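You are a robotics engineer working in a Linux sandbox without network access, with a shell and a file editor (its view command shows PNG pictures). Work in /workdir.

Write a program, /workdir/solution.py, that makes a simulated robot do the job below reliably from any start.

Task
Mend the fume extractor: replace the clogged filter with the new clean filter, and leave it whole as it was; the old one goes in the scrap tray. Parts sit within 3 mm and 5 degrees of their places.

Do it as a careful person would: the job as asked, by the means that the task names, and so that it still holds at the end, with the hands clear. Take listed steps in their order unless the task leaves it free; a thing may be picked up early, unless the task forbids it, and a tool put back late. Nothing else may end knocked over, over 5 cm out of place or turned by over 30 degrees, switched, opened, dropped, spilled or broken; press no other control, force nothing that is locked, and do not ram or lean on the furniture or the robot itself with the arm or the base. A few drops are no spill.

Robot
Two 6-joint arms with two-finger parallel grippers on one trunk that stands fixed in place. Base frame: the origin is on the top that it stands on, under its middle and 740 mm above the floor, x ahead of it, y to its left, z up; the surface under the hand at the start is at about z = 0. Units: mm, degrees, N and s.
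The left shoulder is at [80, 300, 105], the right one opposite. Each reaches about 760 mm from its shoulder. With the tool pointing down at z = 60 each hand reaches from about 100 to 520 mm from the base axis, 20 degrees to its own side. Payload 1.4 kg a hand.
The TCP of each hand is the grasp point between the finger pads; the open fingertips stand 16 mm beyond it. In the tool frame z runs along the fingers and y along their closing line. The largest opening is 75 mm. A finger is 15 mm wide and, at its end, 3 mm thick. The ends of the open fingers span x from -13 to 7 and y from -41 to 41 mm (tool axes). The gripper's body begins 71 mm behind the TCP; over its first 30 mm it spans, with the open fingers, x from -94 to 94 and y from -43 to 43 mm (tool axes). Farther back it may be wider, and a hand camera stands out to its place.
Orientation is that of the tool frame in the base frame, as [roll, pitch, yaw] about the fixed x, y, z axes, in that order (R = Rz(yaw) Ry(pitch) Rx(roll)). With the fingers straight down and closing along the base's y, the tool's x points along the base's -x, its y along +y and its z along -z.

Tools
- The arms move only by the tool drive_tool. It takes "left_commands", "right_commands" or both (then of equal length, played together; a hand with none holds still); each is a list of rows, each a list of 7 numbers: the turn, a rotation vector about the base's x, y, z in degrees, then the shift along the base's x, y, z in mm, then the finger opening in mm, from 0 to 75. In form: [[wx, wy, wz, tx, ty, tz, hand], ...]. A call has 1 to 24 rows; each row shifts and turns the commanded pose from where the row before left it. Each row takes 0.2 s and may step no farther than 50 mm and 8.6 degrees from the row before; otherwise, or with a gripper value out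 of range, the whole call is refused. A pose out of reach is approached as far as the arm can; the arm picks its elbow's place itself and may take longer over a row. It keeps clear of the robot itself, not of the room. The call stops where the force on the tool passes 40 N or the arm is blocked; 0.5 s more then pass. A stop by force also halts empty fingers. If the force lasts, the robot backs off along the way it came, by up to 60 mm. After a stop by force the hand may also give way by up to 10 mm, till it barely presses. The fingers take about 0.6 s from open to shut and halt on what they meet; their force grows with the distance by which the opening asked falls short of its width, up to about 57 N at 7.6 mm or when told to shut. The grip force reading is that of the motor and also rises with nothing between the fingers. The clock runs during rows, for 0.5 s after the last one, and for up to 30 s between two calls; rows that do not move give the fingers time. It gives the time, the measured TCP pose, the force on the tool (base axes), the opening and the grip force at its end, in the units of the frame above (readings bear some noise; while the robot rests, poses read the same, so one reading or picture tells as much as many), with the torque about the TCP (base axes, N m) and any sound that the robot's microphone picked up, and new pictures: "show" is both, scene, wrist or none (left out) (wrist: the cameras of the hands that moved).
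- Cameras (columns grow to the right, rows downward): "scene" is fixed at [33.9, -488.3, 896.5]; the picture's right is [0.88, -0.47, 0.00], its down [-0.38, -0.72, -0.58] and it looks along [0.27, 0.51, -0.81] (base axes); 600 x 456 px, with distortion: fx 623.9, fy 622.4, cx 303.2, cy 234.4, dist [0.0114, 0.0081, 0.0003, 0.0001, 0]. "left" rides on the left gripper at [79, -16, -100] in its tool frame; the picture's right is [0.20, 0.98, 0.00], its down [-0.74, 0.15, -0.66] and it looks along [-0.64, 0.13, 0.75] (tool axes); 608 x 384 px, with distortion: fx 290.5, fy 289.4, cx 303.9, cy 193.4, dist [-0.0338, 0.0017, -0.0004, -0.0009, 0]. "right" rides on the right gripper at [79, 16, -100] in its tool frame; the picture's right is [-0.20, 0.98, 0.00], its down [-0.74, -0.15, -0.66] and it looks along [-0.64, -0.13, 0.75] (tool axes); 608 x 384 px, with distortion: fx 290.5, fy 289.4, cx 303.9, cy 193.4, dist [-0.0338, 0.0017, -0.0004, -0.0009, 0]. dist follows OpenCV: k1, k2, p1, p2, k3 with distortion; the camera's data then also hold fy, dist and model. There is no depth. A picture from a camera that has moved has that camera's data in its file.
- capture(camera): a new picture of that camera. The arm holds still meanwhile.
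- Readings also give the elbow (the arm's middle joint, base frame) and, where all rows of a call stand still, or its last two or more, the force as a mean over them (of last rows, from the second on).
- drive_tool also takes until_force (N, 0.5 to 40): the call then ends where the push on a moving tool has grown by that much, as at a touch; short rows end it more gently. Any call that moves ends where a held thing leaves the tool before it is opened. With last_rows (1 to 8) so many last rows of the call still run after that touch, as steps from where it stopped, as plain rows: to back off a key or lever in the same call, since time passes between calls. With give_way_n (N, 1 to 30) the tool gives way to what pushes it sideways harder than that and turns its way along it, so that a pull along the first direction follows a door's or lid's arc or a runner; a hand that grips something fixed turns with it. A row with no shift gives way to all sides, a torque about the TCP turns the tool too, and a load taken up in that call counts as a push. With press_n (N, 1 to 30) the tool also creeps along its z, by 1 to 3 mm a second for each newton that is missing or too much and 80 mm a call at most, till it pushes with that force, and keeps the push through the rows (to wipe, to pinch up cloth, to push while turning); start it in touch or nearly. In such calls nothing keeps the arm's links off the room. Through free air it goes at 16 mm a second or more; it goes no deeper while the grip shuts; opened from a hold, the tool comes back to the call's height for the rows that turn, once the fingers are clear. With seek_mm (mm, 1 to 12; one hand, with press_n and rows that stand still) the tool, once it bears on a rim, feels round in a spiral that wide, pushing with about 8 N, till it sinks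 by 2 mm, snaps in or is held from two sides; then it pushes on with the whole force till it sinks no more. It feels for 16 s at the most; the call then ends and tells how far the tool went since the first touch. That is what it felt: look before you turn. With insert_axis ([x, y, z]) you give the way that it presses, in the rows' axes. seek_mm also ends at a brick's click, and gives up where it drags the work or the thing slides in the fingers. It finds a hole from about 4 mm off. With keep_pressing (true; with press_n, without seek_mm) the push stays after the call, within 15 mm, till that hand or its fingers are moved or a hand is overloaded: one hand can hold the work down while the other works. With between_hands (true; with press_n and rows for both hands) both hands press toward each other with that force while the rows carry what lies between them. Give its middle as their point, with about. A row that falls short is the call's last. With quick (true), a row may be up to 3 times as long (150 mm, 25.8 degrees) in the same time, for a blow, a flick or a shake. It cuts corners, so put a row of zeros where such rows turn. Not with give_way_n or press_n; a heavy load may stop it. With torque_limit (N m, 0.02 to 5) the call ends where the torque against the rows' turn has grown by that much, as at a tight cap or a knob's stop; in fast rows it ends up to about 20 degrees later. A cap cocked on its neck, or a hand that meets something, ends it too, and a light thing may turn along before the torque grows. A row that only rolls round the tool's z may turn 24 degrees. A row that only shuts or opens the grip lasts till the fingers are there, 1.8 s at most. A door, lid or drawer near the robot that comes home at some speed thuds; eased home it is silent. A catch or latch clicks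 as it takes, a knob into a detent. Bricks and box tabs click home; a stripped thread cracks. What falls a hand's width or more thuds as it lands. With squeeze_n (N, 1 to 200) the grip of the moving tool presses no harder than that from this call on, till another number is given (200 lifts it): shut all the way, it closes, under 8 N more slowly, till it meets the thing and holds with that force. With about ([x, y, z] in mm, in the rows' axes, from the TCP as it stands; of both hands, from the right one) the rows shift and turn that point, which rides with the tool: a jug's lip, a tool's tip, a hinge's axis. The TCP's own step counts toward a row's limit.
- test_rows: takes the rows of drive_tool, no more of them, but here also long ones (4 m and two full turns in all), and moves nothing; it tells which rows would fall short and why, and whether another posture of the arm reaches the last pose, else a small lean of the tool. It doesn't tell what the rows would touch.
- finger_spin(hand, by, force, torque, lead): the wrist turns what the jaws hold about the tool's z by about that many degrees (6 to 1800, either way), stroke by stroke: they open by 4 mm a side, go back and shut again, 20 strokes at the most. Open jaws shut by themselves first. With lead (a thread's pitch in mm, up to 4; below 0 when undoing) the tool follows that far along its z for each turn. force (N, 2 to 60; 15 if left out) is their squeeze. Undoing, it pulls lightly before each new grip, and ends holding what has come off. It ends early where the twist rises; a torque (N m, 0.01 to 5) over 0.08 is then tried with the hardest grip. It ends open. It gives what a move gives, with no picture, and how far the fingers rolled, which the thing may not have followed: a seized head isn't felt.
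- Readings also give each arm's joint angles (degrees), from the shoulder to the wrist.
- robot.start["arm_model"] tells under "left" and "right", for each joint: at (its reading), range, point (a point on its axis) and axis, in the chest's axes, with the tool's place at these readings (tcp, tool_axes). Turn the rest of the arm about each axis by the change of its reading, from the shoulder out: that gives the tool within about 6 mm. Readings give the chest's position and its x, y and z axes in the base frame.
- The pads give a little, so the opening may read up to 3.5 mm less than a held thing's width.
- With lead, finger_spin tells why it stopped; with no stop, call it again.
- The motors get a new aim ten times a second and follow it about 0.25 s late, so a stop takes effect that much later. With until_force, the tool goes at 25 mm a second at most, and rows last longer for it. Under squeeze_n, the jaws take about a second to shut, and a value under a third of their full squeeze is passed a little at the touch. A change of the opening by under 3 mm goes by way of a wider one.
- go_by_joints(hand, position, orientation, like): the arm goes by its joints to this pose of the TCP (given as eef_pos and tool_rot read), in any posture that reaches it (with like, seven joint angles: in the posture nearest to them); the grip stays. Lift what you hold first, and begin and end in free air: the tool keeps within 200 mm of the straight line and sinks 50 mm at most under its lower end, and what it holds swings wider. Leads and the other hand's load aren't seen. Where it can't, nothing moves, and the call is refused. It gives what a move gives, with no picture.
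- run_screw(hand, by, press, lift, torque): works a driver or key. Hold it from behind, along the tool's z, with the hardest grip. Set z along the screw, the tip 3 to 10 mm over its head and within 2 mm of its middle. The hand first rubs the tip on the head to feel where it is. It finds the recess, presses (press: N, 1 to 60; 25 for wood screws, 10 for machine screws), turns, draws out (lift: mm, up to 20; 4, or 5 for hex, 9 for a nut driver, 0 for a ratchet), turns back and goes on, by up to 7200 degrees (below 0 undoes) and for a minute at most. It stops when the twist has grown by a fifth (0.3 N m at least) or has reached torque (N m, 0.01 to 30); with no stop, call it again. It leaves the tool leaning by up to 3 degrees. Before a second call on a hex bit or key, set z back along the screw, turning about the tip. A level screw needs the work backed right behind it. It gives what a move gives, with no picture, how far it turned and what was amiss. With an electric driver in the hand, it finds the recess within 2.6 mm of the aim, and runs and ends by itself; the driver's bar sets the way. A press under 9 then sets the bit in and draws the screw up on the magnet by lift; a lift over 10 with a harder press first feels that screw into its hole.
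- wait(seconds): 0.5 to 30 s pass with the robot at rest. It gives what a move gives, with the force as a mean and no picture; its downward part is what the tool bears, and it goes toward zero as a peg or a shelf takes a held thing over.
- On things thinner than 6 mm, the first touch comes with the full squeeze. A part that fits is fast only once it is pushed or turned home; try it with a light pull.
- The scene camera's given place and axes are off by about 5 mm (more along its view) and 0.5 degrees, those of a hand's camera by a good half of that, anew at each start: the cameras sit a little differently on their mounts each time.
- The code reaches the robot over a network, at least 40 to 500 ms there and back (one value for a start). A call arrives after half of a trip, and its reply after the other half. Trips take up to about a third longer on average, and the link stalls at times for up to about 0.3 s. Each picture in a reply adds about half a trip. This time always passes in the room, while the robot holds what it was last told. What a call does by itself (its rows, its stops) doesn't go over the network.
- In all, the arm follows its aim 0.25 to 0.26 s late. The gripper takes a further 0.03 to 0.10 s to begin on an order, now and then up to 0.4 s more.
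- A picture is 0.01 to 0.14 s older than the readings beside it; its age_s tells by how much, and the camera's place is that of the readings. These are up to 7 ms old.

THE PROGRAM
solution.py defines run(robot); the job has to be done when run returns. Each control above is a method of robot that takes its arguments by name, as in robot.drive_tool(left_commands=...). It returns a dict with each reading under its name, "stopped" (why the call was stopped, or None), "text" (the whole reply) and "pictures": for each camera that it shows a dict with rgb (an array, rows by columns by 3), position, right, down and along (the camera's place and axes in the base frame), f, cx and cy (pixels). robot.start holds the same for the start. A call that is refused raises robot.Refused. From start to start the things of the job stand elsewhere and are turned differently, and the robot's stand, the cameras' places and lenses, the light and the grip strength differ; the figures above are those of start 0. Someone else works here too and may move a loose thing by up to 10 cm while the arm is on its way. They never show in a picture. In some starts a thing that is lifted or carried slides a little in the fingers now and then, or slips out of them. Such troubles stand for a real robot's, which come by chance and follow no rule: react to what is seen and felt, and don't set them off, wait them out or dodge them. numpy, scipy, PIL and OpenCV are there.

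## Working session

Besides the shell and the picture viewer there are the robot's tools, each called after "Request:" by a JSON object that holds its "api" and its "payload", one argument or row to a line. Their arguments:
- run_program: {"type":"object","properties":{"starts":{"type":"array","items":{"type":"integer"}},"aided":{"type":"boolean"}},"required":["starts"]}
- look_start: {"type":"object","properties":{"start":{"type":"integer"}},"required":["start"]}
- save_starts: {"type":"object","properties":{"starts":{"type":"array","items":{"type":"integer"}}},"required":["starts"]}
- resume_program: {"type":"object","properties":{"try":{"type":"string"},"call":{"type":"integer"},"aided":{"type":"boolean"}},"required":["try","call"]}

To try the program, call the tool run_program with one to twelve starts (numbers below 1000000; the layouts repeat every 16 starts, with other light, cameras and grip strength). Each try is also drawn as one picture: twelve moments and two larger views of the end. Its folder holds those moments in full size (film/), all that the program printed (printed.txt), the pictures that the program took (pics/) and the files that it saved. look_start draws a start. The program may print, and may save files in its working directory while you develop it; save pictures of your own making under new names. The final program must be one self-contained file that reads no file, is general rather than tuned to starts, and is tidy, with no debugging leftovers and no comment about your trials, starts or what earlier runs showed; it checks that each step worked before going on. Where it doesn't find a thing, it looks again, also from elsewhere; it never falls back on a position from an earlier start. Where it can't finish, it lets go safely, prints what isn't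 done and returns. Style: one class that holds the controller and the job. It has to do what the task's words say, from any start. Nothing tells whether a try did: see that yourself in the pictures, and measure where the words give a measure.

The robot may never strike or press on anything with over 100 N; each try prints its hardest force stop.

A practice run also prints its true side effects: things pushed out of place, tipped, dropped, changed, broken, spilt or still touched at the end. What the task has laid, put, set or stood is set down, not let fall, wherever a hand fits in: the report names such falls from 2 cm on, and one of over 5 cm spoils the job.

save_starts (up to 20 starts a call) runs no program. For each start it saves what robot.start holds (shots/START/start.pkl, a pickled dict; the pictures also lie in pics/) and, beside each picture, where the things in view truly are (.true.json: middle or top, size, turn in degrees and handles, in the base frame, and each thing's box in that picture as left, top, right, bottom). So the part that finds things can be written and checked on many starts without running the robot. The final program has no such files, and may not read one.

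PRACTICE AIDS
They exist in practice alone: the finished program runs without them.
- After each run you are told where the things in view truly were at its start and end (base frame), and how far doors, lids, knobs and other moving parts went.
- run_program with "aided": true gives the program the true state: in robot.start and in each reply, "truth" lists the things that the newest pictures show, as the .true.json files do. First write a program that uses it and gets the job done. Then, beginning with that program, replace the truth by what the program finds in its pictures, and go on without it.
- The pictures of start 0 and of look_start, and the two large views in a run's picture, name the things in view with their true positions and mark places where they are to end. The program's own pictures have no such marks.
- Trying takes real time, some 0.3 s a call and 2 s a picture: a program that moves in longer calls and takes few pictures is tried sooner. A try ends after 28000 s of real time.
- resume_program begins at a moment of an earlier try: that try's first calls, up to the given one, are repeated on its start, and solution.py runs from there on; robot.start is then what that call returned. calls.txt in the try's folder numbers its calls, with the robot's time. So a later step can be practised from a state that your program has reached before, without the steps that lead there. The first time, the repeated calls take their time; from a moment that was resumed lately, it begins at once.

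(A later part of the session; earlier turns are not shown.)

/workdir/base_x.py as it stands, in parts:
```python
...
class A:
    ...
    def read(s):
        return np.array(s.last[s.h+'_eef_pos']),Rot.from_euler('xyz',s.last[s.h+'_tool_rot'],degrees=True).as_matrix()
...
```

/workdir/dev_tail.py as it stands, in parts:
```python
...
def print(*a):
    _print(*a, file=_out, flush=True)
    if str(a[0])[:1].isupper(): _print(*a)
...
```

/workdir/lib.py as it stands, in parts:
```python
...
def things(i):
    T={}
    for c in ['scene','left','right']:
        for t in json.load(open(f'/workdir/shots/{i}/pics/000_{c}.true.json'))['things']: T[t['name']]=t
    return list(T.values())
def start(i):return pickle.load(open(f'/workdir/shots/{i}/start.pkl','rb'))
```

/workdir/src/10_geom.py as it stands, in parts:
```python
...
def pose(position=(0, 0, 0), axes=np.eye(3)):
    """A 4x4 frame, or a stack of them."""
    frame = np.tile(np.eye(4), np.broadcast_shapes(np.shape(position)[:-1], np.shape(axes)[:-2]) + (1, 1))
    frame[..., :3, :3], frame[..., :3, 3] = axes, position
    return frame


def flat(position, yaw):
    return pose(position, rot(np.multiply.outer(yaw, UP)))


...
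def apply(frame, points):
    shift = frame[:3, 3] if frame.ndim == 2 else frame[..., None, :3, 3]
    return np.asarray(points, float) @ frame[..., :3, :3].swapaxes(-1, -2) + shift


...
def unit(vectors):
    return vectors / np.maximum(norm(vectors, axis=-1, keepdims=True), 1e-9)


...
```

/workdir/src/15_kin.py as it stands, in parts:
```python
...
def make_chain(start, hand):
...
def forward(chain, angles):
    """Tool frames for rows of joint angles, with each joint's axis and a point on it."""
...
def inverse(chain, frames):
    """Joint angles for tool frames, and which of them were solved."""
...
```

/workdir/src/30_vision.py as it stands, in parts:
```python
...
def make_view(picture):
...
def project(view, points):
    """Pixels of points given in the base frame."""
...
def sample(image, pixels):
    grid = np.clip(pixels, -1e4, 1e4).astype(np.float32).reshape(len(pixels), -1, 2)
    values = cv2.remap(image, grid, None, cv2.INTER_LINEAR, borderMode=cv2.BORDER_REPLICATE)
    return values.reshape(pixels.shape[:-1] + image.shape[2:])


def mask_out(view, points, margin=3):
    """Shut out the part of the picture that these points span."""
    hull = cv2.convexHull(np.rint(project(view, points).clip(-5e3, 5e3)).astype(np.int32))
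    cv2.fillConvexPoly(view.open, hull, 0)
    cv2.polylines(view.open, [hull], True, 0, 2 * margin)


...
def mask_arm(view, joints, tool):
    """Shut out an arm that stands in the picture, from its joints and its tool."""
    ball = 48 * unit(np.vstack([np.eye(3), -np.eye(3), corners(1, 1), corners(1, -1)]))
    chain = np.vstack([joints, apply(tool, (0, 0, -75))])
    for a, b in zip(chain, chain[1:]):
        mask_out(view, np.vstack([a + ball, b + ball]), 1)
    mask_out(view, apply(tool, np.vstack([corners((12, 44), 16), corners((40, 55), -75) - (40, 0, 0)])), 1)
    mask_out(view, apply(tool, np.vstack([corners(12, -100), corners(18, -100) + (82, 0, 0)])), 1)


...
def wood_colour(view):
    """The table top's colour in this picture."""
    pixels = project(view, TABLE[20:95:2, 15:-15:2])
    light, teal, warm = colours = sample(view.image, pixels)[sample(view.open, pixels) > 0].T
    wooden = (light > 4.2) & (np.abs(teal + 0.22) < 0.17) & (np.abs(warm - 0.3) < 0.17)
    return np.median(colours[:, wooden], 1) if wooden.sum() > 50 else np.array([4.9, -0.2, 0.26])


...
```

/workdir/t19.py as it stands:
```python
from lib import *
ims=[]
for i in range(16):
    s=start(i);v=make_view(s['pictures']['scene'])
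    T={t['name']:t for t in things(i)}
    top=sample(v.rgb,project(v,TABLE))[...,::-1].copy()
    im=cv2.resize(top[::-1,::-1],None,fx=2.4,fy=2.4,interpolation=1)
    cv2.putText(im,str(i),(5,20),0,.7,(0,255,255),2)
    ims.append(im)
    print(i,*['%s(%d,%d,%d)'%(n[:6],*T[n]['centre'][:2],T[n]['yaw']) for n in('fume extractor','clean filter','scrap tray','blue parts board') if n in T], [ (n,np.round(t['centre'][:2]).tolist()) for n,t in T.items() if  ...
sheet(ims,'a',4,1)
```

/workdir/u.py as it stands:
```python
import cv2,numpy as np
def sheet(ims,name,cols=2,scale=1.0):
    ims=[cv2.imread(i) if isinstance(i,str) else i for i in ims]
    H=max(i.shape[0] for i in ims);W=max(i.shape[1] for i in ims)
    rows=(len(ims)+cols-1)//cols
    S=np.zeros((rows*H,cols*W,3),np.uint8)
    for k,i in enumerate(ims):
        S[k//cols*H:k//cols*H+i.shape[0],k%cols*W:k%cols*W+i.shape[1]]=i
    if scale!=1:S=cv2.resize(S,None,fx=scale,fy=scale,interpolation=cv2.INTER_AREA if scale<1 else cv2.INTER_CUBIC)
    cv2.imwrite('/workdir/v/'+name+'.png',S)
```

View /workdir/v/a.png

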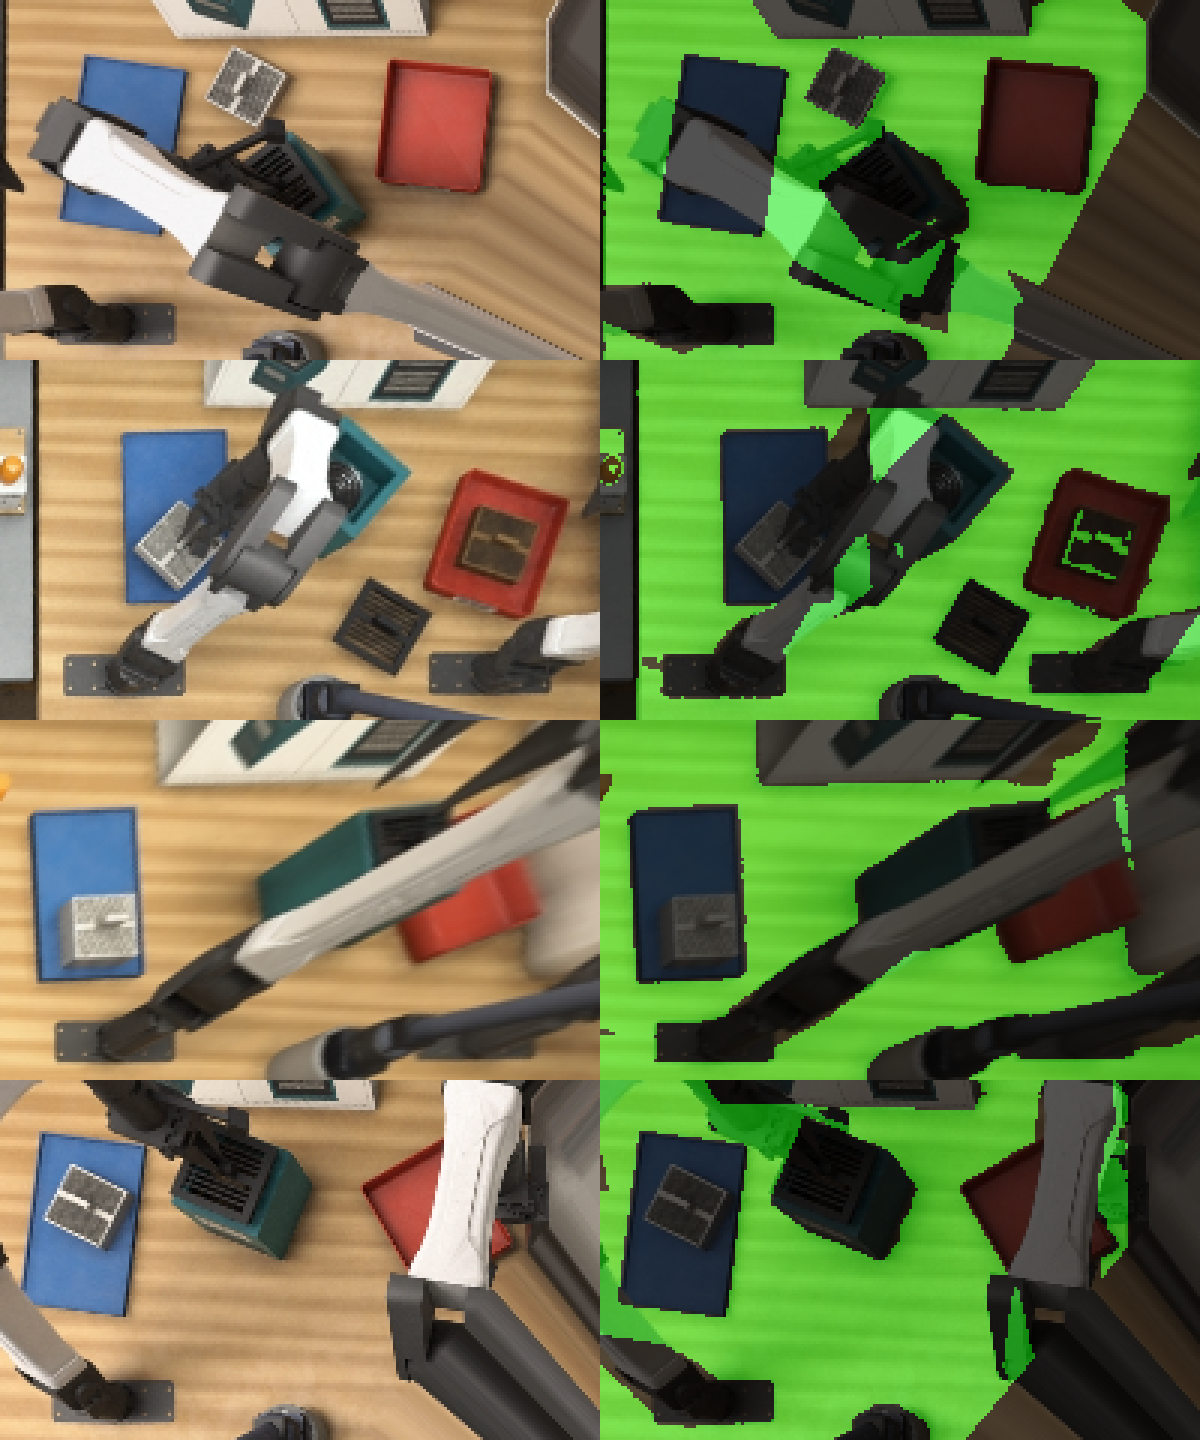

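```bash
cd /workdir && sed -i "s/, \[ (n,np.round.*$/)/" t19.py && python t19.py && python -c "
from lib import *
print([ (t['name'],list(t)) for t in things(0) if 'centre' not in t])
print(set(t['name'] for i in range(16) for t in things(i)))"
```

```text
0 fume e(255,-29,-53) clean (452,73,-29) scrap (387,-239,-96) blue p(359,285,-98)
1 fume e(342,-13,-131) clean (264,223,-44) scrap (265,-298,-109) blue p(319,216,-89)
2 fume e(200,-11,-129) clean (267,283,-99) scrap (346,-258,-89) blue p(310,308,-81)
3 fume e(271,-9,-84) clean (230,347,-88) scrap (303,-239,-70) blue p(302,350,-88)
4 fume e(319,18,-107) clean (267,249,-21) scrap (368,-218,-93) blue p(306,232,-101)
5 fume e(376,58,-112) clean (370,326,-117) scrap (354,-234,-60) blue p(348,345,-97)
6 fume e(301,-102,-100) clean (277,243,-3) scrap (283,-306,-74) blue p(315,258,-88)
7 fume e(293,-83,-67) clean (284,280,-113) scrap (367,-323,-68) blue p(350,252,-113)
8 fume e(259,29,-59) clean (258,252,3) scrap (280,-223,-116) blue p(294,276,-89)
9 fume e(249,143,-77) clean (403,181,84) scrap (292,-137,-75) blue p(289,455,-106)
10 fume e(282,-125,-70) clean (269,157,11) scrap (305,-361,-96) blue p(343,165,-79)
11 fume e(184,-84,-25) clean (221,213,-95) scrap (446,-276,-77) blue p(292,206,-95)
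12 fume e(372,-125,-103) clean (342,217,88) scrap (364,-363,-75) blue p(348,197,-109)
13 fume e(277,-96,-79) clean (356,177,95) scrap (375,-315,-88) blue p(341,187,-98)
14 fume e(334,54,-27) clean (284,333,-73) scrap (348,-166,-89) blue p(353,354,-73)
15 fume e(361,-32,-58) clean (312,231,-109) scrap (346,-280,-94) blue p(310,236,-88)
[('scrap', ['name', 'top', 'size', 'yaw'])]
{'orange plug', 'red plug', 'blue plug', 'control board', 'extractor leaflet', 'clogged filter', 'blue parts board', 'white plug', 'green plug', 'fume extractor', 'scrap', 'orange t-shirt', 'washing basket', 'grey parts board', 'intake grille', 'green t-shirt', 'scrap tray', 'clean filter'}
```

View /workdir/v/a.png

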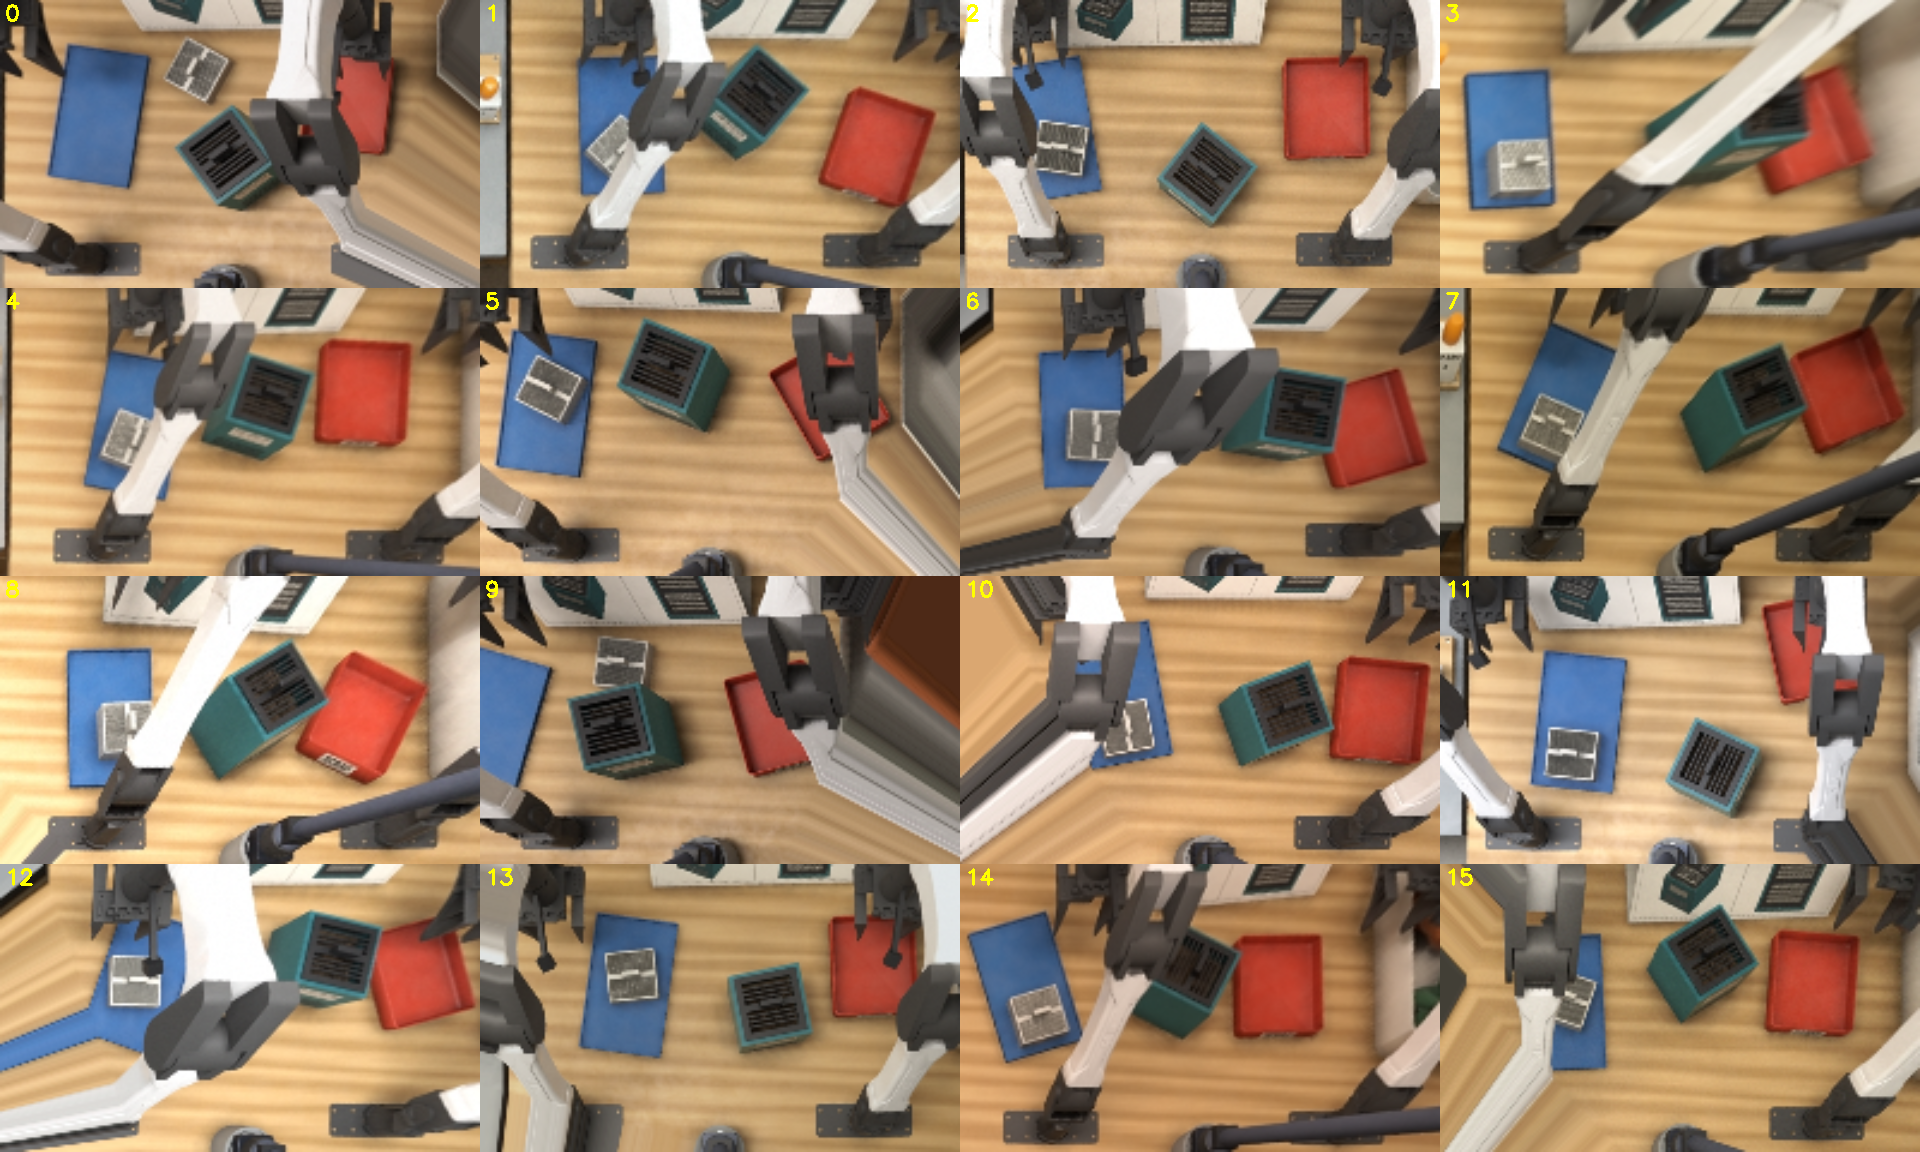

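```bash
cd /workdir && cat > t20.py <<'E'
from lib import *
import sys
ims=[]
for i in (0,1,3,6,8,12):
    s=start(i);v=make_view(s['pictures']['scene'])
    J=[]
    for h in('left','right'):
        ch=make_chain(s,h);T=pose(s[h+'_eef_pos'],Rotation.from_euler('xyz',s[h+'_tool_rot'],degrees=True).as_matrix())
        j=forward(ch,inverse(ch,T[None])[0])[2][0];mask_arm(v,j,T);J.append(j)
    if i==0: print(J[0])
    im=np.ascontiguousarray(v.rgb[...,::-1])
    cv2.drawContours(im,cv2.findContours(v.open,cv2.RETR_LIST,1)[0],-1,(0,255,0),1)
    for j in J:
        for p in project(v,j):cv2.circle(im,tuple(p.astype(int)),3,(0,0,255),-1)
    ims.append(im)
sheet(ims,'a',3,.9)
E
python t20.py
```

```text
[[ 59.9 300.   64.1]
 [ 79.9 299.8 105. ]
 [193.3 299.2 343.4]
 [444.6 297.7 365.1]
 [483.1 297.5 290.6]
 [443.1 297.6 255.8]]
```

View /workdir/v/a.png

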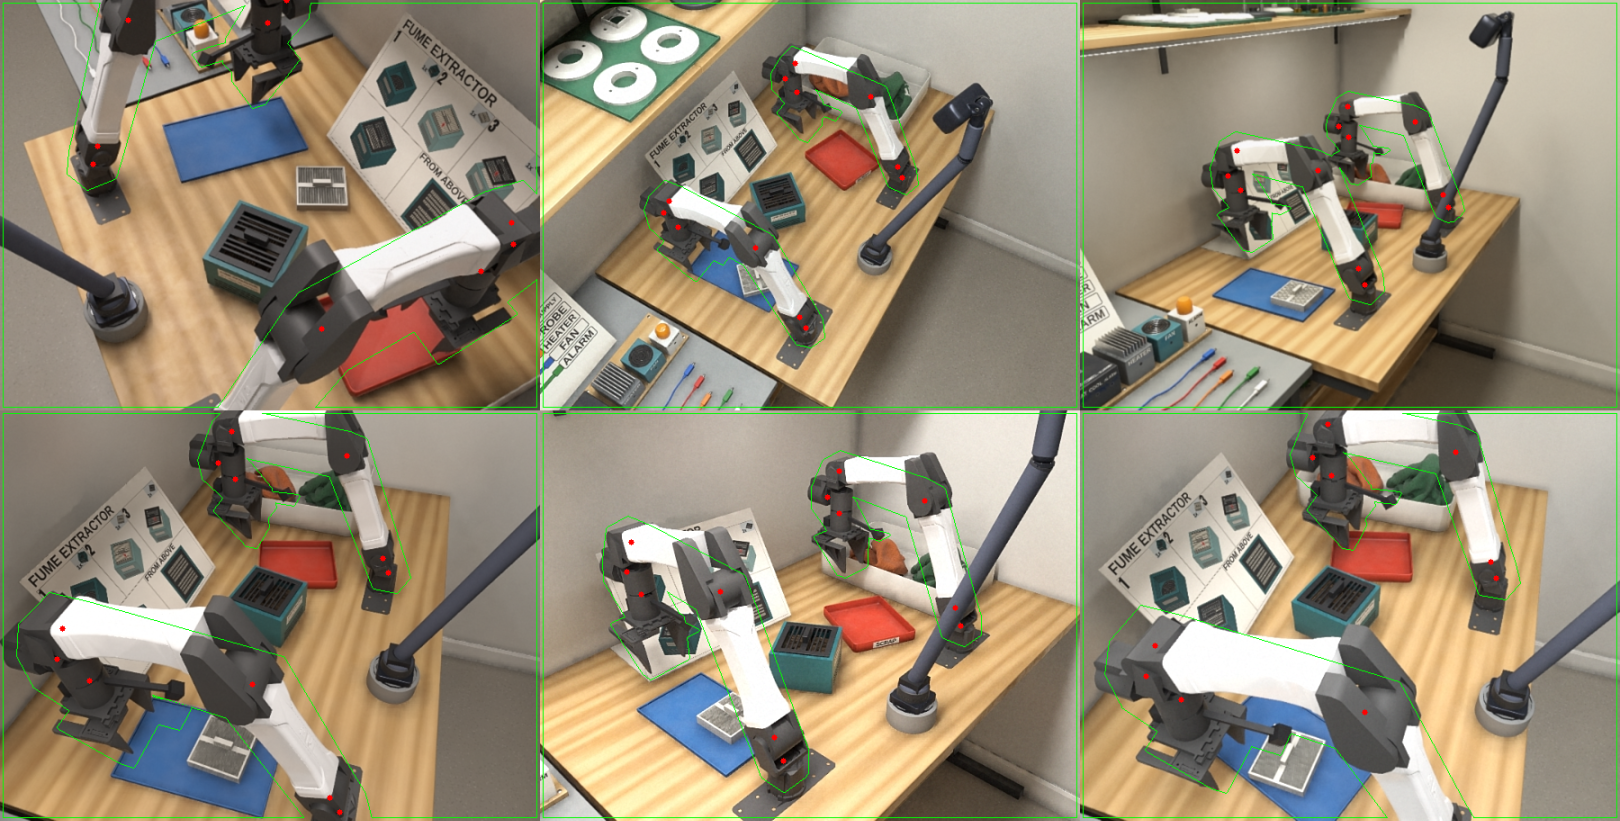

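```bash
cd /workdir && cp -r src src_bak1 && python - <<'E'
import re
p='src/30_vision.py';s=open(p).read()
s=s.replace('''    chain = np.vstack([joints, apply(tool, (0, 0, -75))])
    for a, b in zip(chain, chain[1:]):
        mask_out(view, np.vstack([a + ball, b + ball]), 1)
''','''    shoulder, elbow, wrist = joints[1:4]
    forearm = unit(wrist - elbow)
    kink = elbow + 55 * forearm + 50 * unit(np.cross(np.cross(forearm, elbow - shoulder), forearm))
    chain = np.vstack([joints[:3], kink, joints[3:], apply(tool, (0, 0, -75))])
    for a, b in zip(chain, chain[1:]):
        mask_out(view, np.vstack([a + ball, b + ball]), 1)
''')
open(p,'w').write(s)
E
python t20.py && cat > t21.py <<'E'
from lib import *
for i in range(16):
    s=start(i);v=make_view(s['pictures']['scene']);T={t['name']:t for t in things(i)}
    b=T['blue parts board'];F=flat([*b['centre'][:2],5],b['yaw'])
    g=np.stack(np.meshgrid(np.arange(-70,71,10),np.arange(-70,71,10)*1.,[0]),-1).reshape(-1,3)
    g[:,0]*=1.7 if b['size'][0]>b['size'][1] else 1; g[:,1]*=1 if b['size'][0]>b['size'][1] else 1.7
    px=project(v,apply(F,g));c=sample(v.image,px)-wood_colour(v)
    c=c[(c[:,2]<-.5)&(sample(v.open,px)>0)]
    if len(c):print(i,len(c),*[np.round(np.percentile(c[:,k],[3,50,97]),2).tolist() for k in range(3)])
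E
python t21.py
```

```text
[[ 59.9 300.   64.1]
 [ 79.9 299.8 105. ]
 [193.3 299.2 343.4]
 [444.6 297.7 365.1]
 [483.1 297.5 290.6]
 [443.1 297.6 255.8]]
0 225 [-0.61, -0.26, -0.21] [0.25, 0.28, 0.3] [-0.6, -0.57, -0.53]
1 100 [-0.5, -0.32, -0.24] [0.25, 0.3, 0.34] [-0.66, -0.63, -0.54]
2 87 [-0.38, -0.24, -0.19] [0.26, 0.31, 0.34] [-0.62, -0.59, -0.52]
3 127 [-0.39, -0.21, -0.1] [0.32, 0.39, 0.42] [-0.67, -0.65, -0.51]
4 93 [-0.46, -0.29, -0.24] [0.3, 0.36, 0.39] [-0.66, -0.63, -0.56]
5 138 [-0.59, -0.21, -0.12] [0.26, 0.3, 0.33] [-0.6, -0.56, -0.52]
6 149 [-0.51, -0.27, -0.2] [0.27, 0.31, 0.34] [-0.67, -0.63, -0.53]
7 128 [-0.6, -0.33, -0.24] [0.39, 0.43, 0.46] [-0.69, -0.65, -0.52]
8 132 [-0.39, -0.22, -0.16] [0.3, 0.35, 0.38] [-0.67, -0.64, -0.61]
9 197 [-0.5, -0.11, -0.08] [0.27, 0.3, 0.32] [-0.61, -0.58, -0.53]
10 50 [-0.42, -0.28, -0.23] [0.27, 0.32, 0.36] [-0.66, -0.62, -0.56]
11 143 [-0.46, -0.28, -0.22] [0.2, 0.26, 0.29] [-0.61, -0.59, -0.54]
12 102 [-0.49, -0.3, -0.23] [0.26, 0.29, 0.33] [-0.65, -0.62, -0.55]
13 151 [-0.56, -0.29, -0.23] [0.28, 0.32, 0.34] [-0.61, -0.57, -0.53]
14 146 [-0.49, -0.25, -0.13] [0.33, 0.39, 0.42] [-0.68, -0.64, -0.54]
15 79 [-0.56, -0.31, -0.25] [0.31, 0.34, 0.38] [-0.66, -0.62, -0.55]
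```

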